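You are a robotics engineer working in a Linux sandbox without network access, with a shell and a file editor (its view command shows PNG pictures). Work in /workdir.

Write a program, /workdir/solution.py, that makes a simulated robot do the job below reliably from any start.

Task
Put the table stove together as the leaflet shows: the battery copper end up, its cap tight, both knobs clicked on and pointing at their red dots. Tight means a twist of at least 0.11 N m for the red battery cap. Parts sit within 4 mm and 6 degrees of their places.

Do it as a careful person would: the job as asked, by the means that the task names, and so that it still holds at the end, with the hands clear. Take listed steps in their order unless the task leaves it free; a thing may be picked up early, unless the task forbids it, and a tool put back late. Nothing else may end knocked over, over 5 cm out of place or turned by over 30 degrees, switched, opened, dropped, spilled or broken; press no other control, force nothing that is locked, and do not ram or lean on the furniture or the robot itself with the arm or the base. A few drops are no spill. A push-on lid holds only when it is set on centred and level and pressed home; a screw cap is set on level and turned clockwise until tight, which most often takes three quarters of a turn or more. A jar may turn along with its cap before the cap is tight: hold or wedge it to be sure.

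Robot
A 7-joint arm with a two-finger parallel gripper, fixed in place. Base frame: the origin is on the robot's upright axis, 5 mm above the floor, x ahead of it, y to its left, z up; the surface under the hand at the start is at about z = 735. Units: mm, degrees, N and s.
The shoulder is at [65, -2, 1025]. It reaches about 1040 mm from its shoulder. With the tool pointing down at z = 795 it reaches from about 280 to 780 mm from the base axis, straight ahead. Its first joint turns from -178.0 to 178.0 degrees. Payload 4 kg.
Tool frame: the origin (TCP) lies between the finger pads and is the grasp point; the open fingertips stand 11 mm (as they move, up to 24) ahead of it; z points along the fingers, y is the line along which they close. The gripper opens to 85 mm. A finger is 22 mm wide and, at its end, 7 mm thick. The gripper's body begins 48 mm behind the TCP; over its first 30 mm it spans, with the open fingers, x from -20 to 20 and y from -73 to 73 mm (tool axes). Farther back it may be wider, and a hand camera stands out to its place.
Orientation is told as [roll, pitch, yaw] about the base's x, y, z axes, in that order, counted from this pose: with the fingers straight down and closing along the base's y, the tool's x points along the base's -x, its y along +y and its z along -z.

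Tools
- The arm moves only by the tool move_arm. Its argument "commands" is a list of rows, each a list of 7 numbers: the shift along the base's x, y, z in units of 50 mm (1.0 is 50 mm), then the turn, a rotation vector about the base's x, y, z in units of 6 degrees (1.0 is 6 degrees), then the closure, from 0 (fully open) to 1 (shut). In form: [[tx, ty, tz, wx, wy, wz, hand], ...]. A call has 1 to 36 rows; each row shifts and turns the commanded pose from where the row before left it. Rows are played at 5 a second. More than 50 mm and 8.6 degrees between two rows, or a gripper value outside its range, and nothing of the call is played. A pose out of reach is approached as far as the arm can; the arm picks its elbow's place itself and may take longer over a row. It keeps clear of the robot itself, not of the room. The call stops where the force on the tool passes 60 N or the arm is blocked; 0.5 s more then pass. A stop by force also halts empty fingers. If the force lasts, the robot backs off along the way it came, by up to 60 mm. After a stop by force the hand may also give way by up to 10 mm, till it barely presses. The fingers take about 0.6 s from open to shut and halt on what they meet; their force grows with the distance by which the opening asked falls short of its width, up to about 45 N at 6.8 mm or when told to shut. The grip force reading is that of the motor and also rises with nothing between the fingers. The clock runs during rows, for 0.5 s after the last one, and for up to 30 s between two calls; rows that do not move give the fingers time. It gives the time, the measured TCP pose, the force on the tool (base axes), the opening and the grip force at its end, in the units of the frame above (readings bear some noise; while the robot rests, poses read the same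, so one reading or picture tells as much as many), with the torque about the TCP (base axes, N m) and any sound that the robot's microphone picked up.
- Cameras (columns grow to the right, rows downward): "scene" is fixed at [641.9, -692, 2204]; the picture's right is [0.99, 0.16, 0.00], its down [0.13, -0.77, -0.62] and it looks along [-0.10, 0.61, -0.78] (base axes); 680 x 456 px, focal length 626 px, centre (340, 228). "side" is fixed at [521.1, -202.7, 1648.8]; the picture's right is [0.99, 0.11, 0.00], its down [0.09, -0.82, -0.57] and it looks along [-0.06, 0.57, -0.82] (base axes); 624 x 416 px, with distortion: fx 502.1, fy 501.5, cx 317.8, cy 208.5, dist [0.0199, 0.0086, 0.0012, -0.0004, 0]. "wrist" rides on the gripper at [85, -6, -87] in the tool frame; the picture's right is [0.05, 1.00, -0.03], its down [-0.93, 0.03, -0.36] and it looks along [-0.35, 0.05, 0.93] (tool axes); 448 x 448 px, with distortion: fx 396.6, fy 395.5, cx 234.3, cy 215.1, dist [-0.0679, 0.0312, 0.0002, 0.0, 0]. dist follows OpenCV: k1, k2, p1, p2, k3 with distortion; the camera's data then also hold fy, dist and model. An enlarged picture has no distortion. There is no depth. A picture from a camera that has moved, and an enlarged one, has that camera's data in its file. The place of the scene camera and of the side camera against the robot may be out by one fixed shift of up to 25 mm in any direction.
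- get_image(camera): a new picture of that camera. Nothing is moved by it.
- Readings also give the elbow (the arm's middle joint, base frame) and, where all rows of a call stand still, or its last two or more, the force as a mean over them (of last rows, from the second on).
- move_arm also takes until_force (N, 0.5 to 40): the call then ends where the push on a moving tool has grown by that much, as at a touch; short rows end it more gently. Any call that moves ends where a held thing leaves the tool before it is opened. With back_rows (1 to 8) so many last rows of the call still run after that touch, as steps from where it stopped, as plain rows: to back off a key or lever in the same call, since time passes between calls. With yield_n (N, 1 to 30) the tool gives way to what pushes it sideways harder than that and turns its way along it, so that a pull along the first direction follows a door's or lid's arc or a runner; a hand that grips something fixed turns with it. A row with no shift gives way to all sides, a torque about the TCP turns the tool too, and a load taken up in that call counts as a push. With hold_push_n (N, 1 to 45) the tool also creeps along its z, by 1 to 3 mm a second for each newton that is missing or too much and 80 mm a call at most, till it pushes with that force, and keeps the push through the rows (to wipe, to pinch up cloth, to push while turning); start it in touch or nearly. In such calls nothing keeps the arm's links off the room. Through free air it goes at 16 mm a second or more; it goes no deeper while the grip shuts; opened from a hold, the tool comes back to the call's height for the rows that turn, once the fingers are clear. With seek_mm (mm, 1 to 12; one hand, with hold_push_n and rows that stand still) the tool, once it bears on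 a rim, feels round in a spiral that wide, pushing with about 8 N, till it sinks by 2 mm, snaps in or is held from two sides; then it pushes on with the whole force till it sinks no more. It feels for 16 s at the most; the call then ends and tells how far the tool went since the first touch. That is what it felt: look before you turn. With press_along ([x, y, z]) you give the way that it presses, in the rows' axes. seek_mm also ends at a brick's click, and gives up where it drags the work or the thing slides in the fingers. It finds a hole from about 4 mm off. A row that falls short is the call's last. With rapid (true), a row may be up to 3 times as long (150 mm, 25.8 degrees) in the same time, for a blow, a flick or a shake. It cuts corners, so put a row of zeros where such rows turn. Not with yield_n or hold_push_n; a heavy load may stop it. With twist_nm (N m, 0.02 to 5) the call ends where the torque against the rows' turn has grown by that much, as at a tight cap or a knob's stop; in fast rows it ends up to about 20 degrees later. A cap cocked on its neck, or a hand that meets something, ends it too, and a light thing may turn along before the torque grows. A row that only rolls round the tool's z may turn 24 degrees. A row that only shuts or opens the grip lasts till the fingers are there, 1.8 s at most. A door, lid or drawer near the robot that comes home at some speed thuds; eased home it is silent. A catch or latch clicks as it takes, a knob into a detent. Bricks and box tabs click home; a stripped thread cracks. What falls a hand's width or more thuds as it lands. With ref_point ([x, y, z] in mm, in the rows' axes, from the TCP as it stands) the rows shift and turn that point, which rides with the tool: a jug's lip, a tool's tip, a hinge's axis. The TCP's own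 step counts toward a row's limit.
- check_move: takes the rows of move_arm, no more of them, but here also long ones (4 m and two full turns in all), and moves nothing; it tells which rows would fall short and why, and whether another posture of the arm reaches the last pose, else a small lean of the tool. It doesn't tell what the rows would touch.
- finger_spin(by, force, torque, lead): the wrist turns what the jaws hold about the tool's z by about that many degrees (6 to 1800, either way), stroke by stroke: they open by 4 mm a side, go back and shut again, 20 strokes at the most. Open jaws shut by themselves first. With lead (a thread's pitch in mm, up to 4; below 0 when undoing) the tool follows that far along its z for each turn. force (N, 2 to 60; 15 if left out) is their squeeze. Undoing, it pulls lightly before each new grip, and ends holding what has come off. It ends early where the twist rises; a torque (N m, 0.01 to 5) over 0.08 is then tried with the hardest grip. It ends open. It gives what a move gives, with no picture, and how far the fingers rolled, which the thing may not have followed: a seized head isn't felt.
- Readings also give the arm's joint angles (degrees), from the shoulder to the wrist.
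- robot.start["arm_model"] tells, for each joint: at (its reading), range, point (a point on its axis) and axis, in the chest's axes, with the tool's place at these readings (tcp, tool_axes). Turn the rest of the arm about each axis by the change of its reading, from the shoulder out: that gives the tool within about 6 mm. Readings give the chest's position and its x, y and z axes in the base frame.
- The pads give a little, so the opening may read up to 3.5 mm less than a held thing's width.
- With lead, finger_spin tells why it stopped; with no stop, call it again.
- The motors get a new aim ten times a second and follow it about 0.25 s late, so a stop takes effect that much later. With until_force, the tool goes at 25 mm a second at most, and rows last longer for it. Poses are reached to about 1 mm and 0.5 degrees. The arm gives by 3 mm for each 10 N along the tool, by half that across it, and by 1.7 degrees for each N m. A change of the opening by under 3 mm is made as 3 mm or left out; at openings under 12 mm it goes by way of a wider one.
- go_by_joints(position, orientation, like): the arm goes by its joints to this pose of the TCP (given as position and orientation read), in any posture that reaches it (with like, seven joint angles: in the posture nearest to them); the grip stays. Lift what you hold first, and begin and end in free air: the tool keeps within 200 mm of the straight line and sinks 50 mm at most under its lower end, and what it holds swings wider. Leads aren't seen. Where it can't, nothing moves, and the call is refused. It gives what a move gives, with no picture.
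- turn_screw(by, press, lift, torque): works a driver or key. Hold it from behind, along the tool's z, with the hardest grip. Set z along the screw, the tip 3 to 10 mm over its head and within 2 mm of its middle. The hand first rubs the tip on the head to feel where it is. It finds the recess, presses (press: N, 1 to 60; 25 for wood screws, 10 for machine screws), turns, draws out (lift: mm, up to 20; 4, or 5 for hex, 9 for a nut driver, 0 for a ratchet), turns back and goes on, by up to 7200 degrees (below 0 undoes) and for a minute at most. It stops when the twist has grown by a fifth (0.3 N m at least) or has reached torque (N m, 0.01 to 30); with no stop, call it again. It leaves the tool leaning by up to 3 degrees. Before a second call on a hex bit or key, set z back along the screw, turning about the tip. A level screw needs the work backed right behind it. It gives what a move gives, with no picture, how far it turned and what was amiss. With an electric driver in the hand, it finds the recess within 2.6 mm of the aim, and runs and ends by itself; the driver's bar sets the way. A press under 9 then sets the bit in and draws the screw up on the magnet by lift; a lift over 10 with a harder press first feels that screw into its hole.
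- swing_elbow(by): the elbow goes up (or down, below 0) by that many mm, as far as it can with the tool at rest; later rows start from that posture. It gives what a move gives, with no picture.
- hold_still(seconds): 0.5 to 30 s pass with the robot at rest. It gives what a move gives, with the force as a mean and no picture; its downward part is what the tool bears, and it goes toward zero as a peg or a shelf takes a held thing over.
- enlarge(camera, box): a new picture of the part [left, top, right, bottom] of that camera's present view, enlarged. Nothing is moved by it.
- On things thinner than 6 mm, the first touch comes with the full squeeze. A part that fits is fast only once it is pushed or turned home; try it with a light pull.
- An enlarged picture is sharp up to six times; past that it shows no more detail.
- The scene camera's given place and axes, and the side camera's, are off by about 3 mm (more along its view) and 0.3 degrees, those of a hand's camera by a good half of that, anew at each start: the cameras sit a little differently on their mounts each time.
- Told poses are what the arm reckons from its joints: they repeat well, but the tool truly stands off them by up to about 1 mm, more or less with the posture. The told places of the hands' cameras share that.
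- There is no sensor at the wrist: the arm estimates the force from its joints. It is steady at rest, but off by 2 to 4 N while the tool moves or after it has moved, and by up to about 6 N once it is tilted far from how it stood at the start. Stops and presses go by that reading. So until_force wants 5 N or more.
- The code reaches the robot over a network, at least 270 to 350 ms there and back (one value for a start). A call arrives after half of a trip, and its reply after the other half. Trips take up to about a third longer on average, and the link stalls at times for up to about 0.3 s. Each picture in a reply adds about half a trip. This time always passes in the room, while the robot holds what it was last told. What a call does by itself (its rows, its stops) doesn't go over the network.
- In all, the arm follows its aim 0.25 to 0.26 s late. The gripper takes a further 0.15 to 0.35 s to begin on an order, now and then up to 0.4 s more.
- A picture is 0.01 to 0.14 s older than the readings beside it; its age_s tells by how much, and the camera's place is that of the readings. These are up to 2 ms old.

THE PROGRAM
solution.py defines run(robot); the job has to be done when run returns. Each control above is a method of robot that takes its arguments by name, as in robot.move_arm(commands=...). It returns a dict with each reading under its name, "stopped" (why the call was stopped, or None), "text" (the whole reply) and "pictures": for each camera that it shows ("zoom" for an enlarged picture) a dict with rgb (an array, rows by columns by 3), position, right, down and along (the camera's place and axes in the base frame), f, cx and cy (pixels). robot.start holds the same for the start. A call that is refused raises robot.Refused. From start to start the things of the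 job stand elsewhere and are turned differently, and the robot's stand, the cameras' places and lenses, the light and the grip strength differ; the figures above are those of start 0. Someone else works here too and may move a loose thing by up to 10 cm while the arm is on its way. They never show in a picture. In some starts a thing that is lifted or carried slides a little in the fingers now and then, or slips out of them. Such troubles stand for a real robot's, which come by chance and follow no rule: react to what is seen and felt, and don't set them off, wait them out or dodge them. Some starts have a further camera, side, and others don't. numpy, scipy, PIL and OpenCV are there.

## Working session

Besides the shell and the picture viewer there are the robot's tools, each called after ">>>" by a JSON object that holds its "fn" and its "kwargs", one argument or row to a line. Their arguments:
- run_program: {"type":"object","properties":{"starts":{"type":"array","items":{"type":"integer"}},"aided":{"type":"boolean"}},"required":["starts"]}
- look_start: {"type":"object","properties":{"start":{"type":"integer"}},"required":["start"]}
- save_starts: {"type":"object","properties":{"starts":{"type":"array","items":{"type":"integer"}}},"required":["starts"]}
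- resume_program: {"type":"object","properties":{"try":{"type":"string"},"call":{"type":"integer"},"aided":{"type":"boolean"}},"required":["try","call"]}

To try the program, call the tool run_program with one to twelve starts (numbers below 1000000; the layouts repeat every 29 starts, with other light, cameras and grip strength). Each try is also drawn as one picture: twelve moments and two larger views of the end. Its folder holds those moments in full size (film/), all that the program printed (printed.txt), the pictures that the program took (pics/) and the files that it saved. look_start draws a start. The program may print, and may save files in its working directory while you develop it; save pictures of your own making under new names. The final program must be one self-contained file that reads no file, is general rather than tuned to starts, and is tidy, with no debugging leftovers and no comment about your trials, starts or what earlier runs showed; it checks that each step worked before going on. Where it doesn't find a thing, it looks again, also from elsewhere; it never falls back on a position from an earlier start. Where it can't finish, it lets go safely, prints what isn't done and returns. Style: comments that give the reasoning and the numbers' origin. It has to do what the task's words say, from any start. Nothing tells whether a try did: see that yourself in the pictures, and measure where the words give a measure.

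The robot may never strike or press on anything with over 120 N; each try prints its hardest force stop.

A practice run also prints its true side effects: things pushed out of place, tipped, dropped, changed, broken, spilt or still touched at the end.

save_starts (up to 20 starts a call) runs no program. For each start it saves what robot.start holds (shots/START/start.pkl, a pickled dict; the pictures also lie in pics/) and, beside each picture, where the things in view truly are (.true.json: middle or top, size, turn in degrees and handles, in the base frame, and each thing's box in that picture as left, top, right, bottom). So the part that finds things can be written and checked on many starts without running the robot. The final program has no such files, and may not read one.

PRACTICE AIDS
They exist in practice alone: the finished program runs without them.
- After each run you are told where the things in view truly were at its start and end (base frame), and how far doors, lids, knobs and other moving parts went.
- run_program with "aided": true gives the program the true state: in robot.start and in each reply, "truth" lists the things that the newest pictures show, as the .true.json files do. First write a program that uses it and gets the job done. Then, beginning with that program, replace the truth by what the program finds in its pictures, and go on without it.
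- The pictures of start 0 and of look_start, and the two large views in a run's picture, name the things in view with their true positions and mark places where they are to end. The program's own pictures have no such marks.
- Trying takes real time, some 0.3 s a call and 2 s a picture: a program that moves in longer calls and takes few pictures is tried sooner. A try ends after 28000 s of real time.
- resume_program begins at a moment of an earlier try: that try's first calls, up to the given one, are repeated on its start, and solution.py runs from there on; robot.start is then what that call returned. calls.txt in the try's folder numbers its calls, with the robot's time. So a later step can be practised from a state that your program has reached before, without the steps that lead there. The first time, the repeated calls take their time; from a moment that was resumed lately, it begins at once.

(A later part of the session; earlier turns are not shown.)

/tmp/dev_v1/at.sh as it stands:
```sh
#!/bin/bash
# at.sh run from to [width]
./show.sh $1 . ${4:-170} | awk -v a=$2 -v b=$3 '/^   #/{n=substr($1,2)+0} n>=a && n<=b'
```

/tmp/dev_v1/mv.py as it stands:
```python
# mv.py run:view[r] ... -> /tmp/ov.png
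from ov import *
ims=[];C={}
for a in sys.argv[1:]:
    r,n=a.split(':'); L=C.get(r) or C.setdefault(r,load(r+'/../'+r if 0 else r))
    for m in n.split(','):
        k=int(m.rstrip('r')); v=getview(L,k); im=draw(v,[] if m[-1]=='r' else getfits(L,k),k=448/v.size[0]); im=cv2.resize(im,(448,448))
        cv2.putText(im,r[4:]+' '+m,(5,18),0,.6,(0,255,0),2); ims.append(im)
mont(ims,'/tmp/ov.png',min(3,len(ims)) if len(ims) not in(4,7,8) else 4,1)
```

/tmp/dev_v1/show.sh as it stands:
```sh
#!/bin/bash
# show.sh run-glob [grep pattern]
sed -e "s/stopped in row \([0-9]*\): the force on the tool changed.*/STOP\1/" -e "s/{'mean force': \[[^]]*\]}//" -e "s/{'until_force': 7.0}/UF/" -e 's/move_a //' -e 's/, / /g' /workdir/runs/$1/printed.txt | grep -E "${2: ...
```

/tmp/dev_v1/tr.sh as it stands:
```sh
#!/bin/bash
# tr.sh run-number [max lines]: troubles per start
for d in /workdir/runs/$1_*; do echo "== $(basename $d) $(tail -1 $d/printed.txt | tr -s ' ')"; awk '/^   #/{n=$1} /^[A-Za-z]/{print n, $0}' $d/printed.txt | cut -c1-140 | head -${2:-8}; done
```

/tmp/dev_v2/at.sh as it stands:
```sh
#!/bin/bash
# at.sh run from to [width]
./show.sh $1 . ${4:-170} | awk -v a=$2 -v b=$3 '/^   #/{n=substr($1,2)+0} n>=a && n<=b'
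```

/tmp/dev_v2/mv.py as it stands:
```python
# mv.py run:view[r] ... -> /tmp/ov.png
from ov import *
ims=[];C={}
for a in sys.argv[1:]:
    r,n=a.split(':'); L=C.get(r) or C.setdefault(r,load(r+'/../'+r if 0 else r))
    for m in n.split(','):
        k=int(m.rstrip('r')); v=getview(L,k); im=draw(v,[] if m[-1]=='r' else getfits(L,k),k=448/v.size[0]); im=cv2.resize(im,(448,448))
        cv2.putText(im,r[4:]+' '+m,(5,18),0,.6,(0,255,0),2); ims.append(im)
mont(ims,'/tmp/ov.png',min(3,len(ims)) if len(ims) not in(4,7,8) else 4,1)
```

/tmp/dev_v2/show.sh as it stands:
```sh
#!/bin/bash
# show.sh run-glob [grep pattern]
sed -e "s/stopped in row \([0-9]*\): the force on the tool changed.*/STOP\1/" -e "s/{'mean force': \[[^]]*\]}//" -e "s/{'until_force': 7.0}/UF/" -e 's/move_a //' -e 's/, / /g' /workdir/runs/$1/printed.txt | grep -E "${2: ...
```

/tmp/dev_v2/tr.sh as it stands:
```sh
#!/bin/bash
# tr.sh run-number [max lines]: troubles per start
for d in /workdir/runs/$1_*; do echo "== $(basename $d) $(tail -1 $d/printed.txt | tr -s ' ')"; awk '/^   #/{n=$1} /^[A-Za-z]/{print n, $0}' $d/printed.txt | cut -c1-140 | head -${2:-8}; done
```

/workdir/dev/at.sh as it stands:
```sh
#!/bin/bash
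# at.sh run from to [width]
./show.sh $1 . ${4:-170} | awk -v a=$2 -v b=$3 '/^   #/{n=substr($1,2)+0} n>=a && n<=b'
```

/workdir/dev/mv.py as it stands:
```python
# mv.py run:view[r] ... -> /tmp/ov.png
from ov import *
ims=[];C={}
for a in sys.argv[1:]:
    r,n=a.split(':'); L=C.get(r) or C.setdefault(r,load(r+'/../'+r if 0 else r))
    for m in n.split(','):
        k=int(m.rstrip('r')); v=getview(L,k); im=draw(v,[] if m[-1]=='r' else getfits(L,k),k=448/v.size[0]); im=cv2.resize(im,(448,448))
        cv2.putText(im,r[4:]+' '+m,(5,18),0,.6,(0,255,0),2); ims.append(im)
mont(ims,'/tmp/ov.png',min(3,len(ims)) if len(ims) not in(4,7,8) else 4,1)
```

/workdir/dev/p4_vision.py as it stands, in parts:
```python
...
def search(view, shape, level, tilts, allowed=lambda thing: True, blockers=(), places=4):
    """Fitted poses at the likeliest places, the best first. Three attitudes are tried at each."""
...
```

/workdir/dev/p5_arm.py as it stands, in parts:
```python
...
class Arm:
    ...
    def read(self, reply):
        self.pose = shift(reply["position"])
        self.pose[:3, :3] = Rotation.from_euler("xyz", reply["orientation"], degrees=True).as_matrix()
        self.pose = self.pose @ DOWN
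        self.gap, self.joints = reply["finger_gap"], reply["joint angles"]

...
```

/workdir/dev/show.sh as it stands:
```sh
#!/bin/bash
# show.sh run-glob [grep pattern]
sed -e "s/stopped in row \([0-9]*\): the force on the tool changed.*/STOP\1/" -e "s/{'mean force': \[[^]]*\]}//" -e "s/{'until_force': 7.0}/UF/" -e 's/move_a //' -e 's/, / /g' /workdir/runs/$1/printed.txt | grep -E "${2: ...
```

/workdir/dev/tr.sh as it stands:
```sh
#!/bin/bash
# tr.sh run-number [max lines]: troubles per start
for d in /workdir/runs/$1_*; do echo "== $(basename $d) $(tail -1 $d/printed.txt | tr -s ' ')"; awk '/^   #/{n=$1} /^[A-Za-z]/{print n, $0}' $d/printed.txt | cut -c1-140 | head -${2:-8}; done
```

>>> {"fn": "run_program", "kwargs": {
  "starts": [0,1,3,4,9,13,16,17],
  "aided": true
}}

```text
start 0: the program ran to its end; ended at 739 s after 387 calls; force stops 0; side effects: none; picture: runs/017_start0/film.png
truly, at the start (base frame, mm): table stove middle [391.0, 444.0, 775.0], turned -42.0 degrees; drip bowl middle [2.0, 669.0, 751.0], turned -124.0 degrees; large burner head middle [321.0, 735.0, 744.0], turned -135.0 degrees; large flame ring middle [219.0, 573.0, 750.0], turned -161.0 degrees; large burner lid middle [115.0, 548.0, 751.0], turned -47.0 degrees; iron pot stand middle [171.0, 742.0, 772.0], turned 111.0 degrees; drip bowl middle [699.0, 192.0, 751.0], turned -109.0 degrees; small burner head middle [654.0, 443.0, 749.0], turned 157.0 degrees; small flame ring middle [581.0, 329.0, 750.0], turned 68.0 degrees; small burner lid middle [564.0, 246.0, 751.0], turned -76.0 degrees; iron pot stand middle [793.0, 336.0, 769.0], turned -44.0 degrees; battery middle [496.0, 167.0, 768.0], turned -118.0 degrees; stove knob middle [156.0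, 425.0, 747.0], turned 130.0 degrees; stove knob middle [447.0, 203.0, 756.0], turned -161.0 degrees; red battery cap middle [609.0, 101.0, 755.0], turned 139.0 degrees; green draining board middle [136.0, 631.0, 739.0], turned -45.0 degrees
truly, at the end (base frame, mm): table stove middle [391.0, 444.0, 775.0], turned -42.0 degrees; drip bowl middle [356.0, 516.0, 801.0], turned -164.0 degrees; large burner head middle [356.0, 516.0, 813.0], turned -147.0 degrees; large flame ring middle [356.0, 515.0, 823.0], turned -172.0 degrees; large burner lid middle [356.0, 515.0, 830.0], turned -60.0 degrees; iron pot stand middle [356.0, 516.0, 822.0], turned 48.0 degrees; drip bowl middle [466.0, 416.0, 801.0], turned -97.0 degrees; small burner head middle [466.0, 416.0, 813.0], turned 150.0 degrees; small flame ring middle [466.0, 416.0, 823.0], turned 86.0 degrees; small burner lid middle [467.0, 415.0, 830.0], turned -59.0 degrees; iron pot stand middle [465.0, 417.0, 822.0], turned -42.0 degrees; battery middle [430.0, 309.0, 789.0], turned -88.0 degrees; stove knob middle [303.0, 414.0, 807.0], turned -42.0 degrees; stove knob middle [369.0, 353.0, 807.0], turned -42.0 degrees; red battery cap middle [430.0, 309.0, 806.0], turned -134.0 degrees; grey draining board middle [636.0, 235.0, 739.0], turned -41.0 degrees
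                                                                                                                                                                                                                                                                                                                                                                                                                                                                                                                                                                                                                                                                                                                                                                                                                                                                                                                                                                                                                                                                                                                                                                                                                                                                                                                                                                                                                                                                                                                                                                                                                                                                                                                                                                                                                                                                                                                                                                                                                                                                                                                                                                                                                                                                                                                                                                                                                                                                                                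                                                             
 END calls 387 t 739.0 cpu 58 mem 350

start 1: the program ran to its end; ended at 774 s after 433 calls; force stops 0; side effects: none; picture: runs/017_start1/film.png
truly, at the start (base frame, mm): table stove middle [427.0, 392.0, 774.0], turned -48.0 degrees; drip bowl middle [33.0, 559.0, 749.0], turned -114.0 degrees; large burner head middle [338.0, 758.0, 742.0], turned -165.0 degrees; large flame ring middle [422.0, 638.0, 739.0], turned -60.0 degrees; large burner lid middle [188.0, 499.0, 749.0], turned -112.0 degrees; iron pot stand middle [211.0, 669.0, 771.0], turned 48.0 degrees; drip bowl middle [704.0, 55.0, 749.0], turned 116.0 degrees; small burner head middle [718.0, 349.0, 751.0], turned -95.0 degrees; small flame ring middle [674.0, 238.0, 748.0], turned -48.0 degrees; small burner lid middle [649.0, 159.0, 749.0], turned 114.0 degrees; iron pot stand middle [778.0, 178.0, 771.0], turned -57.0 degrees; battery middle [573.0, 156.0, 767.0], turned -18.0 degrees; stove knob middle [131.0, 414.0, 755.0], turned -112.0 degrees; stove knob middle [488.0, 122.0, 745.0], turned 73.0 degrees; red battery cap middle [600.0, 20.0, 753.0], turned -139.0 degrees; grey draining board middle [677.0, 181.0, 737.0], turned -53.0 degrees
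truly, at the end (base frame, mm): table stove middle [427.0, 392.0, 774.0], turned -49.0 degrees; drip bowl middle [398.0, 469.0, 801.0], turned -133.0 degrees; large burner head middle [398.0, 469.0, 813.0], turned 176.0 degrees; large flame ring middle [399.0, 469.0, 824.0], turned -79.0 degrees; large burner lid middle [399.0, 469.0, 831.0], turned -130.0 degrees; iron pot stand middle [398.0, 470.0, 823.0], turned 42.0 degrees; drip bowl middle [500.0, 354.0, 801.0], turned 157.0 degrees; small burner head middle [501.0, 353.0, 813.0], turned -83.0 degrees; small flame ring middle [501.0, 353.0, 824.0], turned -35.0 degrees; small burner lid middle [501.0, 354.0, 831.0], turned 125.0 degrees; iron pot stand middle [501.0, 355.0, 823.0], turned -48.0 degrees; battery middle [452.0, 249.0, 789.0], turned -4.0 degrees; stove knob middle [333.0, 370.0, 807.0], turned -49.0 degrees; stove knob middle [394.0, 301.0, 807.0], turned -48.0 degrees; red battery cap middle [451.0, 248.0, 807.0], turned 21.0 degrees; grey draining board middle [677.0, 181.0, 737.0], turned -53.0 degrees
                                                                                                                                                                                                                                                                                                                                                                                                                                                                                                                                                                                                                                                                                                                                                                                                                                                                                                                                                                                                                                                                                                                                                                                                                                                                                                                                                      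                                                                                                                                                                                                                                                                                                                                                                                                                                                                                                                                                                                                                                                                                                                                                                                                                                                                                                                                                                                                                                                                                                                                                                                                       
 END calls 433 t 774.2 cpu 51 mem 350

start 3: the program ran to its end; ended at 765 s after 407 calls; force stops 0; side effects: none; picture: runs/017_start3/film.png
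truly, at the start (base frame, mm): table stove middle [379.0, 328.0, 772.0], turned -56.0 degrees; drip bowl middle [83.0, 666.0, 750.0], turned -20.0 degrees; large burner head middle [143.0, 553.0, 751.0], turned -112.0 degrees; large flame ring middle [324.0, 635.0, 748.0], turned 150.0 degrees; large burner lid middle [241.0, 566.0, 749.0], turned 34.0 degrees; iron pot stand middle [211.0, 670.0, 770.0], turned 24.0 degrees; drip bowl middle [594.0, -3.0, 750.0], turned 167.0 degrees; small burner head middle [746.0, 239.0, 741.0], turned -73.0 degrees; small flame ring middle [535.0, 96.0, 748.0], turned -176.0 degrees; small burner lid middle [573.0, 165.0, 749.0], turned 31.0 degrees; iron pot stand middle [729.0, 116.0, 770.0], turned -125.0 degrees; battery middle [462.0, 6.0, 766.0], turned -77.0 degrees; stove knob middle [81.0, 449.0, 755.0], turned 177.0 degrees; stove knob middle [433.0, 91.0, 755.0], turned -9.0 degrees; red battery cap middle [518.0, -56.0, 753.0], turned -138.0 degrees; green draining board middle [180.0, 605.0, 737.0], turned -61.0 degrees
truly, at the end (base frame, mm): table stove middle [379.0, 328.0, 772.0], turned -56.0 degrees; drip bowl middle [361.0, 405.0, 798.0], turned -44.0 degrees; large burner head middle [361.0, 405.0, 809.0], turned -140.0 degrees; large flame ring middle [361.0, 405.0, 819.0], turned 124.0 degrees; large burner lid middle [361.0, 406.0, 826.0], turned 9.0 degrees; iron pot stand middle [360.0, 405.0, 818.0], turned 35.0 degrees; drip bowl middle [444.0, 282.0, 798.0], turned -159.0 degrees; small burner head middle [445.0, 283.0, 809.0], turned -68.0 degrees; small flame ring middle [445.0, 283.0, 819.0], turned -141.0 degrees; small burner lid middle [445.0, 283.0, 826.0], turned 64.0 degrees;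 iron pot stand middle [443.0, 282.0, 818.0], turned -55.0 degrees; battery middle [385.0, 189.0, 786.0], turned -49.0 degrees; stove knob middle [287.0, 318.0, 804.0], turned -55.0 degrees; stove knob middle [337.0, 245.0, 804.0], turned -55.0 degrees; red battery cap middle [385.0, 188.0, 803.0], turned -1.0 degrees; grey draining board middle [605.0, 91.0, 737.0], turned -50.0 degrees
                                                                                                                                                                                                                                                                                                                                                                                                                                                                                                                                                                                                                                                                                                                                                                                                                                                                                                                                                                                                                                                                                                                                                                                                                                                                                                                                                                                                                                                                                                                                                                                                                                                                                                                                                                                                                                                                                                                                                                                                                                                                                         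                                                                                                                                                                                                                                                                                                                                                                                                                                                                    
 END calls 407 t 764.5 cpu 59 mem 352

start 4: the program ran to its end; ended at 770 s after 407 calls; force stops 0; side effects: none; picture: runs/017_start4/film.png
truly, at the start (base frame, mm): table stove middle [398.0, 263.0, 773.0], turned -59.0 degrees; drip bowl middle [185.0, 608.0, 750.0], turned -39.0 degrees; large burner head middle [490.0, 533.0, 743.0], turned 4.0 degrees; large flame ring middle [353.0, 492.0, 749.0], turned 130.0 degrees; large burner lid middle [268.0, 451.0, 750.0], turned 35.0 degrees; iron pot stand middle [381.0, 645.0, 771.0], turned -141.0 degrees; drip bowl middle [670.0, -85.0, 750.0], turned -139.0 degrees; small burner head middle [696.0, 246.0, 743.0], turned 98.0 degrees; small flame ring middle [628.0, 67.0, 749.0], turned 127.0 degrees; small burner lid middle [550.0, 68.0, 750.0], turned -177.0 degrees; iron pot stand middle [782.0, 100.0, 769.0], turned 42.0 degrees; battery middle [594.0, 0.0, 767.0], turned 122.0 degrees; stove knob middle [177.0, 405.0, 755.0], turned 83.0 degrees; stove knob middle [594.0, -87.0, 755.0], turned 136.0 degrees; red battery cap middle [482.0, 15.0, 754.0], turned 134.0 degrees; grey draining board middle [634.0, 9.0, 739.0], turned -61.0 degrees
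truly, at the end (base frame, mm): table stove middle [398.0, 263.0, 773.0], turned -59.0 degrees; drip bowl middle [385.0, 340.0, 799.0], turned -99.0 degrees; large burner head middle [386.0, 340.0, 810.0], turned 4.0 degrees; large flame ring middle [386.0, 340.0, 820.0], turned 130.0 degrees; large burner lid middle [386.0, 340.0, 827.0], turned 6.0 degrees; iron pot stand middle [385.0, 340.0, 819.0], turned -149.0 degrees; drip bowl middle [460.0, 214.0, 799.0], turned -79.0 degrees; small burner head middle [460.0, 214.0, 810.0], turned 98.0 degrees; small flame ring middle [461.0, 215.0, 820.0], turned 158.0 degrees; small burner lid middle [461.0, 215.0, 827.0], turned -172.0 degrees; iron pot stand middle [460.0, 215.0, 819.0], turned 31.0 degrees; battery middle [395.0, 125.0, 787.0], turned 151.0 degrees; stove knob middle [306.0, 260.0, 805.0], turned -59.0 degrees; stove knob middle [351.0, 184.0, 805.0], turned -59.0 degrees; red battery cap middle [395.0, 125.0, 804.0], turned 76.0 degrees; grey draining board middle [634.0, 9.0, 739.0], turned -61.0 degrees
                                                                                                                                                                                                                                                                                                                                                                                                                                                                                                                                                                                                                                                                                                                                                                                                                                                                                                                                                                                                                                                                                                                                                                                                                                                                                                                                                            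                                                                                                                                                                                                                                                                                                                                                                                                                                                                                                                                                                                                                                                                                                                                                                                                                                                                                                                                                                                                                                                                                                                                                                                                 
 END calls 407 t 769.7 cpu 72 mem 352

start 9: the program ran to its end; ended at 753 s after 397 calls; force stops 0; side effects: none; picture: runs/017_start9/film.png
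truly, at the start (base frame, mm): table stove middle [404.0, 426.0, 790.0], turned -39.0 degrees; drip bowl middle [35.0, 667.0, 767.0], turned 95.0 degrees; large burner head middle [390.0, 705.0, 758.0], turned 63.0 degrees; large flame ring middle [151.0, 533.0, 766.0], turned -46.0 degrees; large burner lid middle [269.0, 585.0, 767.0], turned 109.0 degrees; iron pot stand middle [293.0, 795.0, 784.0], turned 21.0 degrees; drip bowl middle [708.0, 111.0, 767.0], turned -66.0 degrees; small burner head middle [663.0, 492.0, 758.0], turned 89.0 degrees; small flame ring middle [656.0, 299.0, 766.0], turned -48.0 degrees; small burner lid middle [696.0, 241.0, 767.0], turned 19.0 degrees; iron pot stand middle [793.0, 358.0, 788.0], turned 63.0 degrees; battery middle [523.0, 142.0, 773.0], turned -133.0 degrees; stove knob middle [147.0, 455.0, 772.0], turned -83.0 degrees; stove knob middle [507.0, 229.0, 772.0], turned 104.0 degrees; red battery cap middle [602.0, 78.0, 760.0], turned -133.0 degrees
truly, at the end (base frame, mm): table stove middle [403.0, 426.0, 790.0], turned -39.0 degrees; drip bowl middle [363.0, 498.0, 817.0], turned 57.0 degrees; large burner head middle [362.0, 498.0, 829.0], turned 54.0 degrees; large flame ring middle [362.0, 498.0, 839.0], turned -56.0 degrees; large burner lid middle [363.0, 499.0, 846.0], turned 100.0 degrees; iron pot stand middle [364.0, 498.0, 838.0], turned -39.0 degrees; drip bowl middle [482.0, 401.0, 817.0], turned -17.0 degrees; small burner head middle [482.0, 401.0, 829.0], turned 80.0 degrees; small flame ring middle [483.0, 401.0, 839.0], turned -22.0 degrees; small burner lid middle [483.0, 401.0, 846.0], turned 39.0 degrees; iron pot stand middle [482.0, 402.0, 838.0], turned 51.0 degrees; battery middle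 [451.0, 289.0, 805.0], turned -114.0 degrees; stove knob middle [314.0, 389.0, 823.0], turned -39.0 degrees; stove knob middle [386.0, 331.0, 823.0], turned -39.0 degrees; red battery cap middle [450.0, 289.0, 823.0], turned 58.0 degrees; grey draining board middle [669.0, 249.0, 754.0], turned -41.0 degrees
                                                                                                                                                                                                                                                                                                                                                                                                                                                                                                                                                                                                                                                                                                                                                                                                                                                                                                                                                                                                                                                                                                                                                                                                                                                                                                                                                                                                                                                                                                                                                                                                                                                                                                                                                                                                                                                                                                                                                                                                                                                                                                                                                                         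                                                                                                                                                                                                                                                                                                                                                                                    
 END calls 397 t 753.0 cpu 58 mem 352

start 13: the program ran to its end; ended at 892 s after 470 calls; force stops 0; side effects: none; picture: runs/017_start13/film.png
truly, at the start (base frame, mm): table stove middle [526.0, 257.0, 790.0], turned -139.0 degrees; drip bowl middle [179.0, 463.0, 766.0], turned 94.0 degrees; large burner head middle [509.0, 590.0, 758.0], turned -10.0 degrees; large flame ring middle [303.0, 381.0, 765.0], turned 38.0 degrees; large burner lid middle [385.0, 401.0, 766.0], turned 101.0 degrees; iron pot stand middle [342.0, 579.0, 787.0], turned 118.0 degrees; drip bowl middle [768.0, -107.0, 766.0], turned -40.0 degrees; small burner head middle [771.0, 134.0, 768.0], turned 49.0 degrees; small flame ring middle [606.0, 12.0, 765.0], turned -50.0 degrees; small burner lid middle [631.0, 88.0, 766.0], turned 145.0 degrees; iron pot stand middle [890.0, 56.0, 784.0], turned 129.0 degrees; battery middle [628.0, -76.0, 783.0], turned -120.0 degrees; stove knob middle [639.0, -137.0, 771.0], turned -165.0 degrees; stove knob middle [535.0, -52.0, 768.0], turned -119.0 degrees; red battery cap middle [278.0, 328.0, 769.0], turned 86.0 degrees; green draining board middle [303.0, 472.0, 754.0], turned -44.0 degrees
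truly, at the end (base frame, mm): table stove middle [526.0, 257.0, 790.0], turned -139.0 degrees; drip bowl middle [487.0, 185.0, 816.0], turned 47.0 degrees; large burner head middle [603.0, 285.0, 828.0], turned -29.0 degrees; large flame ring middle [604.0, 285.0, 838.0], turned 23.0 degrees; large burner lid middle [604.0, 285.0, 845.0], turned 83.0 degrees; iron pot stand middle [488.0, 185.0, 837.0], turned 41.0 degrees; drip bowl middle [603.0, 284.0, 816.0], turned -1.0 degrees; small burner head middle [488.0, 185.0, 828.0], turned 55.0 degrees; small flame ring middle [488.0, 185.0, 838.0], turned -39.0 degrees; small burner lid middle [489.0, 186.0, 845.0], turned 155.0 degrees; iron pot stand middle [603.0, 285.0, 837.0], turned 131.0 degrees; battery middle [385.0, 236.0, 804.0], turned -80.0 degrees; stove knob middle [506.0, 350.0, 822.0], turned -139.0 degrees; stove knob middle [436.0, 291.0, 822.0], turned -139.0 degrees; red battery cap middle [384.0, 235.0, 822.0], turned -142.0 degrees; grey draining board middle [704.0, 3.0, 754.0], turned -53.0 degrees
                                                                                                                                                                                                                                                                                                                                                                                                                                                                                                                                                                                                                                                                                                                                                                                                                                                                                                                                                                                                                                                                                                                                                                                                                                                                                                                                                         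                                                                                                                                                                                                                                                                                                                                                                                                                                                                                                                                                                                                                                                                                                                                                                                                                                                                                                                                                                                                                                                                                                                                                                                                   
 END calls 470 t 891.5 cpu 227 mem 351

start 16: the program ran to its end; ended at 757 s after 411 calls; force stops 0; side effects: none; picture: runs/017_start16/film.png
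truly, at the start (base frame, mm): table stove middle [509.0, 403.0, 791.0], turned 37.0 degrees; drip bowl middle [182.0, 632.0, 766.0], turned -146.0 degrees; large burner head middle [365.0, 603.0, 768.0], turned 65.0 degrees; large flame ring middle [301.0, 530.0, 765.0], turned 144.0 degrees; large burner lid middle [450.0, 631.0, 766.0], turned -9.0 degrees; iron pot stand middle [336.0, 726.0, 788.0], turned 33.0 degrees; drip bowl middle [698.0, 32.0, 766.0], turned 101.0 degrees; small burner head middle [715.0, 278.0, 768.0], turned 43.0 degrees; small flame ring middle [606.0, 52.0, 765.0], turned -31.0 degrees; small burner lid middle [615.0, -39.0, 766.0], turned -16.0 degrees; iron pot stand middle [844.0, 165.0, 788.0], turned 46.0 degrees; battery middle [534.0, 105.0, 784.0], turned -13.0 degrees; stove knob middle [243.0, 438.0, 772.0], turned 15.0 degrees; stove knob middle [654.0, 122.0, 772.0], turned 33.0 degrees; red battery cap middle [496.0, 131.0, 770.0], turned 14.0 degrees; green draining board middle [292.0, 621.0, 754.0], turned -49.0 degrees
truly, at the end (base frame, mm): table stove middle [509.0, 403.0, 791.0], turned 37.0 degrees; drip bowl middle [429.0, 380.0, 818.0], turned 162.0 degrees; large burner head middle [430.0, 380.0, 830.0], turned 42.0 degrees; large flame ring middle [430.0, 381.0, 841.0], turned 122.0 degrees; large burner lid middle [431.0, 381.0, 848.0], turned -2.0 degrees; iron pot stand middle [430.0, 379.0, 840.0], turned 37.0 degrees; drip bowl middle [553.0, 474.0, 818.0], turned 137.0 degrees; small burner head middle [553.0, 474.0, 830.0], turned 51.0 degrees; small flame ring middle [554.0, 474.0, 841.0], turned 7.0 degrees; small burner lid middle [554.0, 474.0, 848.0], turned 52.0 degrees; iron pot stand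 middle [552.0, 474.0, 840.0], turned 37.0 degrees; battery middle [655.0, 417.0, 806.0], turned 27.0 degrees; stove knob middle [598.0, 363.0, 824.0], turned 37.0 degrees; stove knob middle [524.0, 306.0, 824.0], turned 37.0 degrees; red battery cap middle [655.0, 416.0, 824.0], turned 66.0 degrees; table stove leaflet middle [702.0, 675.0, 876.0], turned -61.0 degrees
                                                                                                                                                                                                                                                                                                                                                                                                                                                                                                                                                                                                                                                                                                                                                                                                                                                                                                                                                                                                                                                                                                                                                                                                                                                                                                                                                                                                                                                                                                                                                                                                                                                                                                                                                                                                                                                                                                                                                                                                                                                                                                           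                                                                                                                                                                                                                                                                                                                                                                                                                                                  
 END calls 411 t 757.3 cpu 72 mem 352

start 17: the program ran to its end; ended at 874 s after 454 calls; force stops 0; side effects: none; picture: runs/017_start17/film.png
truly, at the start (base frame, mm): table stove middle [372.0, 346.0, 771.0], turned -136.0 degrees; drip bowl middle [47.0, 574.0, 749.0], turned 102.0 degrees; large burner head middle [282.0, 586.0, 751.0], turned 26.0 degrees; large flame ring middle [226.0, 523.0, 748.0], turned -36.0 degrees; large burner lid middle [376.0, 658.0, 749.0], turned -114.0 degrees; iron pot stand middle [303.0, 751.0, 769.0], turned 155.0 degrees; drip bowl middle [617.0, 57.0, 749.0], turned -27.0 degrees; small burner head middle [565.0, 262.0, 751.0], turned 103.0 degrees; small flame ring middle [545.0, 123.0, 748.0], turned -112.0 degrees; small burner lid middle [630.0, 255.0, 749.0], turned -143.0 degrees; iron pot stand middle [729.0, 207.0, 769.0], turned -159.0 degrees; battery middle [546.0, 28.0, 765.0], turned 23.0 degrees; stove knob middle [130.0, 381.0, 743.0], turned -166.0 degrees; stove knob middle [460.0, 65.0, 754.0], turned -32.0 degrees; red battery cap middle [564.0, -24.0, 752.0], turned -160.0 degrees; green draining board middle [216.0, 609.0, 737.0], turned -52.0 degrees
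truly, at the end (base frame, mm): table stove middle [372.0, 346.0, 771.0], turned -136.0 degrees; drip bowl middle [340.0, 275.0, 796.0], turned 59.0 degrees; large burner head middle [445.0, 377.0, 808.0], turned 10.0 degrees; large flame ring middle [445.0, 377.0, 817.0], turned -52.0 degrees; large burner lid middle [445.0, 376.0, 824.0], turned -130.0 degrees; iron pot stand middle [341.0, 275.0, 817.0], turned 134.0 degrees; drip bowl middle [444.0, 377.0, 796.0], turned 15.0 degrees; small burner head middle [340.0, 275.0, 808.0], turned 117.0 degrees; small flame ring middle [339.0, 275.0, 817.0], turned -67.0 degrees; small burner lid middle [340.0, 275.0, 824.0], turned -128.0 degrees; iron pot stand middle [444.0, 377.0, 817.0], turned -136.0 degrees; battery middle [237.0, 316.0, 785.0], turned 61.0 degrees; stove knob middle [284.0, 373.0, 802.0], turned -136.0 degrees; stove knob middle [347.0, 434.0, 802.0], turned -136.0 degrees; red battery cap middle [237.0, 317.0, 802.0], turned 44.0 degrees; grey draining board middle [617.0, 140.0, 737.0], turned -41.0 degrees
                                                                                                                                                                                                                                                                                                                                                                                                                                                                                                                                                                                                                                                                                                                                                                                                                                                                                                                                                                                                                                                                                                                                                                                                                                                                                                                                                    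                                                                                                                                                                                                                                                                                                                                                                                                                                                                                                                                                                                                                                                                                                                                                                                                                                                                                                                                                                                                                                                                                                                                                                                                        
 END calls 454 t 873.4 cpu 169 mem 351
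```

```bash
cd /workdir/dev && ./tr.sh 017; grep -ho "'heard': '[^']*'" ../runs/017_*/printed.txt | sort | uniq -c; cat > caps.py <<'EOF'
import sys,re,glob,numpy as np
for d in sorted(glob.glob(f'/workdir/runs/{sys.argv[1]}_*')):
    t=open(d+'/printed.txt').read()
    m=re.findall(r'stove \[([^\]]*)\] \S+ scale ([\d.]+)',t)
    if not m or '> screw_tight' not in t: continue
    top=float(m[0][0].split()[2]); sc=float(m[0][1]); t=t[t.index('> screw_tight'):]
    z=[float(x.split()[2])-top-(2.1+10.45)*sc for x in re.findall(r'screw_tight battery cap q.* at\[([^\]]*)\]',t)]
    L=[l for l in t.split('\n') if l.startswith('   #')]; S=[i for i,l in enumerate(L) if 'twist_nm' in l]
    vec=lambda k,l:np.array(list(map(float,re.search(' '+k+r'\[([^\]]*)\]',l)[1].split(','))))
    s=''.join('S' if 'stopped' in L[i] else '.' for i in S)
    print(d.split('/')[-1],'z %.1f..%.1f'%(z[0],z[-1]),s,'Fmax %.0f'%max(np.hypot(*vec('F',L[i])[:2]) for i in S),'Tend %.2f'%(vec('T',L[S[-1]+4])[2]-vec('T',L[S[-1]+5])[2]))
EOF
python3 caps.py 017
```

```text
== 017_start0  END calls 387 t 739.0 cpu 58 mem 350
#66 drip bowl: the fingers missed the drip bowl
#385 The stove is put together.
== 017_start1  END calls 433 t 774.2 cpu 51 mem 350
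#150 small flame ring: the fingers missed the small flame ring
#431 The stove is put together.
== 017_start13  END calls 470 t 891.5 cpu 227 mem 351
#87 large burner head: the large burner head wasn't found
#145 small burner head: the small burner head is no longer where it was
#302 knob: the hand can't get at the knob
#468 The stove is put together.
== 017_start16  END calls 411 t 757.3 cpu 72 mem 352
#262 knob: the knob is no longer where it was
#409 The stove is put together.
== 017_start17  END calls 454 t 873.4 cpu 169 mem 351
#229 knob: the fingers missed the knob
#306 battery: the battery wasn't found
#452 The stove is put together.
== 017_start3  END calls 407 t 764.5 cpu 59 mem 352
#405 The stove is put together.
== 017_start4  END calls 407 t 769.7 cpu 72 mem 352
#43 drip bowl: the drip bowl is no longer where it was
#51 drip bowl: the drip bowl is no longer where it was
#405 The stove is put together.
== 017_start9  END calls 397 t 753.0 cpu 58 mem 352
#395 The stove is put together.
     16 'heard': 'snap'
017_start0 z 5.4..0.1 ..........SSS Fmax 5 Tend 0.43
017_start1 z 7.2..0.1 ..............SSS Fmax 5 Tend 0.29
017_start13 z 6.7..0.0 ..............SSS Fmax 5 Tend 0.25
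017_start16 z 5.8..0.1 ...........SSS Fmax 4 Tend 0.18
017_start17 z 5.0..0.0 ..........SSS Fmax 6 Tend 0.44
017_start3 z 6.6..-0.1 ..............SSS Fmax 4 Tend 0.39
017_start4 z 5.9..0.0 ............SSS Fmax 5 Tend 0.24
017_start9 z 7.0..0.0 .............SSS Fmax 3 Tend 0.14
```

View /workdir/runs/017_start17/film.png

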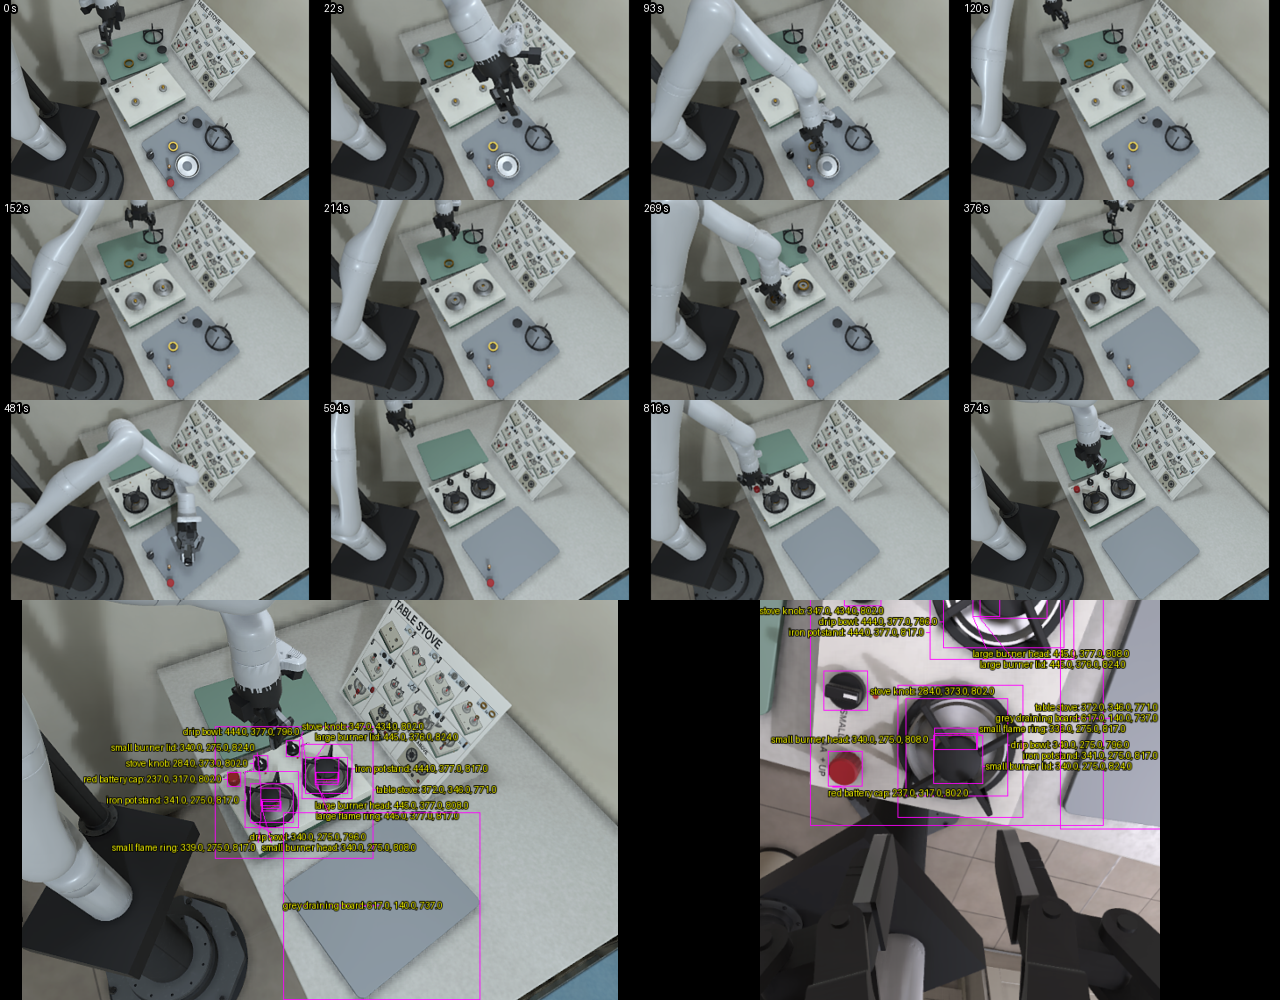

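```bash
cd /workdir/dev && f() { echo "=== $1"; ./at.sh $1 $2 $3 175 | grep -v '^  v.* search' | sed -e 's/ T\[[^]]*\]//; s/ j\[[^]]*\]//' ; }; f 017_start0 60 72; f 017_start1 144 156; f 017_start4 38 56 | uniq -w 22; f 017_start17 223 236
```

```text
=== 017_start0
   #60 105.8 n1  p[704.7 197.6 915.6] o[0.1 0.0 -165.2] F[0.0 -0.6 1.1] g85.1/0.1  
  v17 inspect drip bowl q0.87 s1.00 c1.0 at[697.1 190.5 751.7] tilt 0.1 d[0.  0.  0.1] [-0.1 -0.4 -0. ] err[-1.9 -1.5  0.7] truetilt 0
> plan  #62
  plan 0.5s ('cost 0.75' 'width 3.5' 'lean pick 22 drop 22' array([-38.7  38.7  30.3]))
   #63 110.6 n8  p[646.4 241.4 816.3] o[22.4 0.1 -135.2] F[-1.6 -1.0 0.5] g16.0/0.2  
  v18 pick drip bowl q0.83 s0.92 c1.0 at[698.  189.9 751.9] tilt 0.2 d[ 1.  -0.5  0.5] [-0.2  0.1  0. ] err[-1.  -2.1  0.9] truetilt 0
   #65 114.2 n3 UF p[659.0 228.3 774.4] o[22.3 0.1 -135.2] F[-1.2 0.6 0.4] g16.0/0.1  
   #66 115.5 n1  p[659.0 228.2 774.4] o[22.7 -0.2 -135.2] F[-1.2 -0.2 -1.1] g0.0/36.1  
drip bowl: the fingers missed the drip bowl
   #67 117.0 n1  p[659.0 228.2 774.5] o[22.7 -0.2 -135.2] F[-1.2 -0.2 -1.0] g16.0/0.0  
   #68 118.2 n2  p[646.7 241.4 816.1] o[22.7 -0.1 -135.2] F[-2.1 -2.1 -0.8] g16.0/0.0  
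   #69 120.5 n7  p[703.2 200.0 917.9] o[0.2 0.0 -149.9] F[-1.4 0.8 0.8] g16.0/0.1  
   #70 122.5 n1  p[703.1 200.1 917.7] o[0.2 0.0 -149.9] F[-1.4 0.8 0.9] g85.1/0.1  
  v20 inspect drip bowl q0.94 s1.00 c1.0 at[674.6 246.9 751.4] tilt 0.1 d[0.  0.1 0. ] [ 0.  -0.1  0. ] err[-1.4 -1.1  0.4] truetilt 0
> plan  #72
  plan 0.5s ('cost 0.75' 'width 3.5' 'lean pick 22 drop 22' array([-52.9  14.2  30.3]))
=== 017_start1
   #144 237.0 n1  p[691.0 213.6 907.5] o[0.1 -0.1 165.0] F[-0.8 -1.3 -1.8] g85.2/0.0  
  v43 inspect small flame ring q0.89 s1.00 c0.8 at[673.1 237.9 747.8] tilt 0.1 d[ 0.7 -0.4  1.7] [-0.6  0.1 -0. ] err[-0.9 -0.1 -0.2] truetilt 0
> plan  #146
  plan 0.4s ('cost 0.00' 'width 43.5' 'lean pick 0 drop 0' array([-0.   0.  25.1]))
   #147 241.2 n6  p[673.5 238.3 813.0] o[0.0 0.0 164.9] F[-0.2 -1.6 -0.7] g56.0/0.1  
  v44 pick small flame ring q0.91 s1.00 c0.9 at[673.4 238.1 748.1] tilt 0.2 d[-0.2  0.5 -0.9] [-0.2  0.1 -0. ] err[-0.6  0.1  0.1] truetilt 0
   #149 244.6 n3 UF p[673.6 237.9 768.3] o[0.0 0.0 164.9] F[-1.3 0.3 -1.7] g56.0/0.0  
   #150 246.4 n1  p[673.7 237.9 768.7] o[0.0 0.0 164.9] F[-1.2 0.4 -1.6] g0.0/29.2  
small flame ring: the fingers missed the small flame ring
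   #151 248.0 n1  p[673.7 237.9 768.7] o[0.0 0.0 164.9] F[-1.4 0.4 -1.7] g56.0/0.0  
   #152 249.4 n3  p[673.6 238.0 813.7] o[0.0 0.1 164.9] F[0.4 0.9 -4.0] g56.0/0.0  
   #153 251.4 n6  p[688.0 216.5 921.0] o[0.0 0.1 164.9] F[-0.2 -0.5 -0.7] g56.0/0.0  
   #154 253.1 n1  p[687.9 216.6 920.5] o[0.0 0.0 164.9] F[-0.3 -0.4 -0.9] g84.8/0.0  
  v46 inspect small flame ring q0.90 s1.00 c0.8 at[710.7 307.4 748. ] tilt 0.0 d[ 0.4 -0.5  1.3] [-0.2 -0.  -0. ] err[-0.3  0.4 -0. ] truetilt 0
> plan  #156
  plan 0.3s ('cost 0.06' 'width 43.5' 'lean pick 0 drop 0' array([ 0.  -0.  25.1]))
=== 017_start4
   #39 66.9 n17  p[224.4 643.9 898.5] o[-0.2 0.1 -150.1] F[-0.6 0.9 -0.2] g85.2/0.1  
   #40 68.0 n1  p[224.4 643.8 898.6] o[-0.2 0.1 -150.1] F[-0.6 0.8 -0.1] g85.2/0.0  
  v11 inspect drip bowl q0.80 s1.00 c1.0 at[ 24.5 586.8 760.7] tilt 37.8 d[-0.3  0.7 -0. ] [ 0. -0.  0.] err[-160.5  -21.2   10.7] truetilt 0
> plan  #42
  plan 3.9s ('cost 13.37' 'width 3.5' 'lean pick 44 drop 37' array([55.   6.4 32.4]))
   #43 78.6 n17  p[59.2 547.7 842.5] o[-17.7 -40.8 117.1] F[-0.1 0.4 1.0] g15.1/0.1  
  v12 pick drip bowl q0.08 s1.00 c1.0 at[ 26.5 587.8 760.5] tilt 37.4 d[ 2.   1.  -0.2] [-1.3 -0.4 -1. ] err[-158.5  -20.2   10.5] truetilt 0
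drip bowl: the drip bowl is no longer where it was
   #45 81.1 n1  p[59.2 547.8 842.8] o[-17.7 -40.8 117.2] F[-0.1 0.4 1.0] g19.2/0.1  
   #46 82.6 n3  p[60.2 516.2 875.5] o[-17.7 -40.8 117.2] F[0.6 1.2 0.4] g19.2/0.1  
   #47 85.4 n10  p[83.9 480.3 865.6] o[-43.6 -13.0 170.4] F[0.9 0.0 0.0] g19.2/0.0  
   #48 87.4 n1  p[83.9 480.2 865.5] o[-43.5 -13.0 170.4] F[0.9 0.0 0.0] g85.2/0.0  
  v14 inspect drip bowl q0.28 s1.00 c1.0 at[ 75.3 679.8 761.3] tilt 26.1 d[-0.1  2.7 -0.6] [ 1.9 -0.5  0.8] err[-109.7   71.8   11.3] truetilt 0
> plan  #50
  plan 2.8s ('cost 8.96' 'width 3.5' 'lean pick 10 drop 29' array([ 19.3 -51.5  32.4]))
   #51 96.3 n11  p[103.3 676.2 853.1] o[4.5 -9.5 -163.5] F[-1.2 -1.1 0.9] g16.1/0.1  
  v15 pick drip bowl q0.06 s0.93 c1.0 at[ 87.1 708.9 762. ] tilt 32.5 d[0.2 0.7 0.1] [-4.4 -1.6 -0.6] err[-97.9 100.9  12. ] truetilt 0
drip bowl: the drip bowl is no longer where it was
   #53 98.6 n1  p[103.5 676.3 853.6] o[4.4 -9.5 -163.5] F[-1.2 -1.2 0.8] g19.9/0.1  
   #54 100.0 n3  p[107.9 665.1 898.3] o[4.4 -9.4 -163.5] F[1.0 0.7 0.3] g19.9/0.0  
   #55 103.0 n10  p[137.3 653.1 905.0] o[-13.4 -6.9 150.9] F[-1.1 0.7 0.4] g19.9/0.1  
   #56 104.8 n1  p[137.4 653.1 904.7] o[-13.3 -6.9 151.0] F[-1.1 0.7 0.4] g85.2/0.0  
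  v17 inspect drip bowl q0.90 s0.51 c1.0 at[185.1 607.5 749.9] tilt 0.7 d[ 0.4 -0.1  0.5] [ 0.   1.1 -0. ] err[ 0.1 -0.5 -0.1] truetilt 0
> plan  #58
  plan 0.5s ('cost 0.80' 'width 3.5' 'lean pick 22 drop 22' array([52.1 14.  30.3]))
=== 017_start17
   #226 437.3 n9  p[238.8 404.3 826.4] o[-0.6 -0.9 -46.3] F[-1.3 -1.6 1.2] g44.5/0.1  
  v73 pick knob q0.23 s1.00 c1.0 at[243.9 403.  769.1] tilt 38.9 d[1.  2.4 3.3] [-6.  -5.4 -0. ] err[113.9  22.   26.1] truetilt 127
  v73 pick knob q0.23 s1.00 c1.0 at[246.1 402.  766.6] tilt 46.1 d[-2.8  1.3  0.8] [-1.2 -0.1 -0.3] err[116.1  21.   23.6] truetilt 127
  v73 pick knob q0.23 s1.00 c1.0 at[247.4 404.5 767.9] tilt 46.6 d[ 1.6 -1.3  2.1] [-0.3 -0.2  0.3] err[117.4  23.5  24.9] truetilt 127
  v73 pick knob q0.35 s1.00 c0.8 at[237.4 408.4 766. ] tilt 60.9 d[-2.4  2.6  0.3] [ 8.3 11.5 -0.8] err[107.4  27.4  23. ] truetilt 127
  v73 pick knob q0.40 s0.95 c1.0 at[232.6 399.8 763.2] tilt 57.1 d[-4.2 -0.8 -2.6] [7.9 6.5 0.9] err[102.6  18.8  20.2] truetilt 127
  v73 pick knob q0.24 s1.00 c1.0 at[238.3 396.6 768.8] tilt 45.8 d[-1.5  1.2  3. ] [-0.8 -0.8  0.1] err[108.3  15.6  25.8] truetilt 127
  v73 pick knob q0.22 s1.00 c1.0 at[242.9 398.8 766.5] tilt 46.1 d[-2.9  3.4  0.8] [-0.8 -0.4  0.1] err[112.9  17.8  23.5] truetilt 127
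   #228 441.2 n4 UF p[231.1 400.9 779.5] o[0.6 9.0 -45.3] F[-2.6 -2.6 2.5] g44.5/0.2  
   #229 443.4 n1  p[231.2 400.9 779.7] o[0.6 9.0 -45.3] F[-2.3 -2.6 2.4] g0.0/29.3  
knob: the fingers missed the knob
   #230 444.9 n1  p[231.2 400.9 779.7] o[0.6 9.0 -45.3] F[-2.5 -2.6 2.5] g44.5/0.0  
   #231 446.4 n3  p[235.9 395.5 825.0] o[0.7 9.0 -45.3] F[-0.6 1.0 0.9] g44.5/0.0  
   #232 448.7 n7  p[198.5 426.9 923.5] o[0.1 0.1 -45.2] F[-0.4 -0.4 2.2] g44.5/0.1  
   #233 450.2 n1  p[198.5 426.7 923.1] o[0.1 0.1 -45.2] F[-0.4 -0.4 2.1] g85.1/0.0  
  v75 inspect knob q0.40 s1.00 c1.0 at[240.4 390.7 767.8] tilt 119.1 d[-0.2  2.2  9.9] [ 0.6 -0.8  0.9] err[110.4   9.7  24.8] truetilt 127
  v76 inspect knob q0.80 s1.00 c1.0 at[131.  380.5 741.8] tilt 127.4 d[-0.1  0.4  1. ] [ 1.2 -0.4  1. ] err[ 1.  -0.5 -1.2] truetilt 127
> plan  #236
  plan 0.4s ('cost 3.99' 'width 32.0' 'lean pick 29 drop 60' array([18.   4.8 -3.2]))
```

```bash
cd /workdir/dev && f() { echo "=== $1"; ./at.sh $1 $2 $3 150 | grep  '^  v' ; }; f 017_start4 40 41;  f 017_start4 48 49; f 017_start4 56 57; f 017_start17 220 225; python3 mv.py 017_start4:10,11,13,14 017_start17:71,72
```

```text
=== 017_start4
  v10 search drip bowl q0.81 s1.00 c1.0 at[ 24.8 586.2 760.7] tilt 37.7  err[-160.2  -21.8   10.7] truetilt 0
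  v10 search drip bowl q0.69 s1.00 c1.0 at[185.2 607.1 750.1] tilt 0.4  err[ 0.2 -0.9  0.1] truetilt 0
  v11 inspect drip bowl q0.80 s1.00 c1.0 at[ 24.5 586.8 760.7] tilt 37.8 d[-0.3  0.7 -0. ] [ 0. -0.  0.] err[-160.5  -21.2   10.7] truetilt 0
=== 017_start4
  v13 search drip bowl q0.54 s1.00 c1.0 at[ 75.4 677.1 761.8] tilt 27.3  err[-109.6   69.1   11.8] truetilt 0
  v13 search drip bowl q0.51 s1.00 c1.0 at[111.4 721.9 763.1] tilt 28.0  err[-73.6 113.9  13.1] truetilt 0
  v13 search drip bowl q0.17 s1.00 c1.0 at[ 13.  611.3 746.7] tilt 176.8  err[-172.     3.3   -3.3] truetilt 0
  v13 search drip bowl q0.16 s1.00 c1.0 at[ 79.8 673.9 742.6] tilt 172.4  err[-105.2   65.9   -7.4] truetilt 0
  v14 inspect drip bowl q0.28 s1.00 c1.0 at[ 75.3 679.8 761.3] tilt 26.1 d[-0.1  2.7 -0.6] [ 1.9 -0.5  0.8] err[-109.7   71.8   11.3] truetilt 0
  v14 search drip bowl q0.46 s1.00 c1.0 at[ 86.9 708.2 761.9] tilt 27.9  err[-98.1 100.2  11.9] truetilt 0
=== 017_start4
  v16 search drip bowl q0.89 s0.52 c1.0 at[184.8 607.5 749.4] tilt 1.8  err[-0.2 -0.5 -0.6] truetilt 0
  v16 search drip bowl q0.23 s1.00 c1.0 at[135.2 769.8 762.3] tilt 38.3  err[-49.8 161.8  12.3] truetilt 0
  v17 inspect drip bowl q0.90 s0.51 c1.0 at[185.1 607.5 749.9] tilt 0.7 d[ 0.4 -0.1  0.5] [ 0.   1.1 -0. ] err[ 0.1 -0.5 -0.1] truetilt 0
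  v17 search drip bowl q0.89 s0.51 c1.0 at[185.1 607.5 749.9] tilt 0.9  err[ 0.1 -0.5 -0.1] truetilt 0
=== 017_start17
  v70 search knob q0.53 s1.00 c1.0 at[195.  338.2 752.9] tilt 52.6  err[ 65.  -42.8   9.9] truetilt 127
  v70 search knob q0.49 s0.92 c1.0 at[255.  399.2 754.9] tilt 44.1  err[125.   18.2  11.9] truetilt 127
  v70 search knob q0.69 s1.00 c1.0 at[224.4 367.6 752.7] tilt 132.6  err[ 94.4 -13.4   9.7] truetilt 127
  v70 search knob q0.62 s0.93 c1.0 at[256.1 399.1 753.2] tilt 132.5  err[126.1  18.1  10.2] truetilt 127
  v70 search knob q0.83 s0.14 c1.0 at[279.6 309.5 814.2] tilt 25.9  err[149.6 -71.5  71.2] truetilt 127
  v70 search knob q0.28 s0.17 c0.2 at[287.5 330.1 814.4] tilt 35.3  err[157.5 -50.9  71.4] truetilt 127
  v70 search knob q0.00 s0.00 c1.0 at[304.  440.5 806.3] tilt 127.0  err[174.   59.5  63.3] truetilt 127
  v70 search knob q0.00 s0.00 c1.0 at[303.1 329.  810. ] tilt 127.0  err[173.1 -52.   67. ] truetilt 127
  v71 inspect knob q0.46 s1.00 c1.0 at[224.5 366.4 751.3] tilt 131.9 d[ 0.1 -1.3 -1.4] [ 1.6 -0.5  1.7] err[ 94.5 -14.6   8.3] truetilt 127
  v71 search knob q0.45 s1.00 c1.0 at[227.6 368.  750.4] tilt 49.4  err[ 97.6 -13.    7.4] truetilt 127
  v72 inspect knob q0.46 s0.98 c1.0 at[257.5 397.8 751. ] tilt 132.3 d[ 1.5 -1.3 -2.3] [-1.   1.4 -0.5] err[127.5  16.8   8. ] truetilt 127
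  v72 search knob q0.52 s0.91 c1.0 at[242.8 400.6 765.8] tilt 47.0  err[112.8  19.6  22.8] truetilt 127
```

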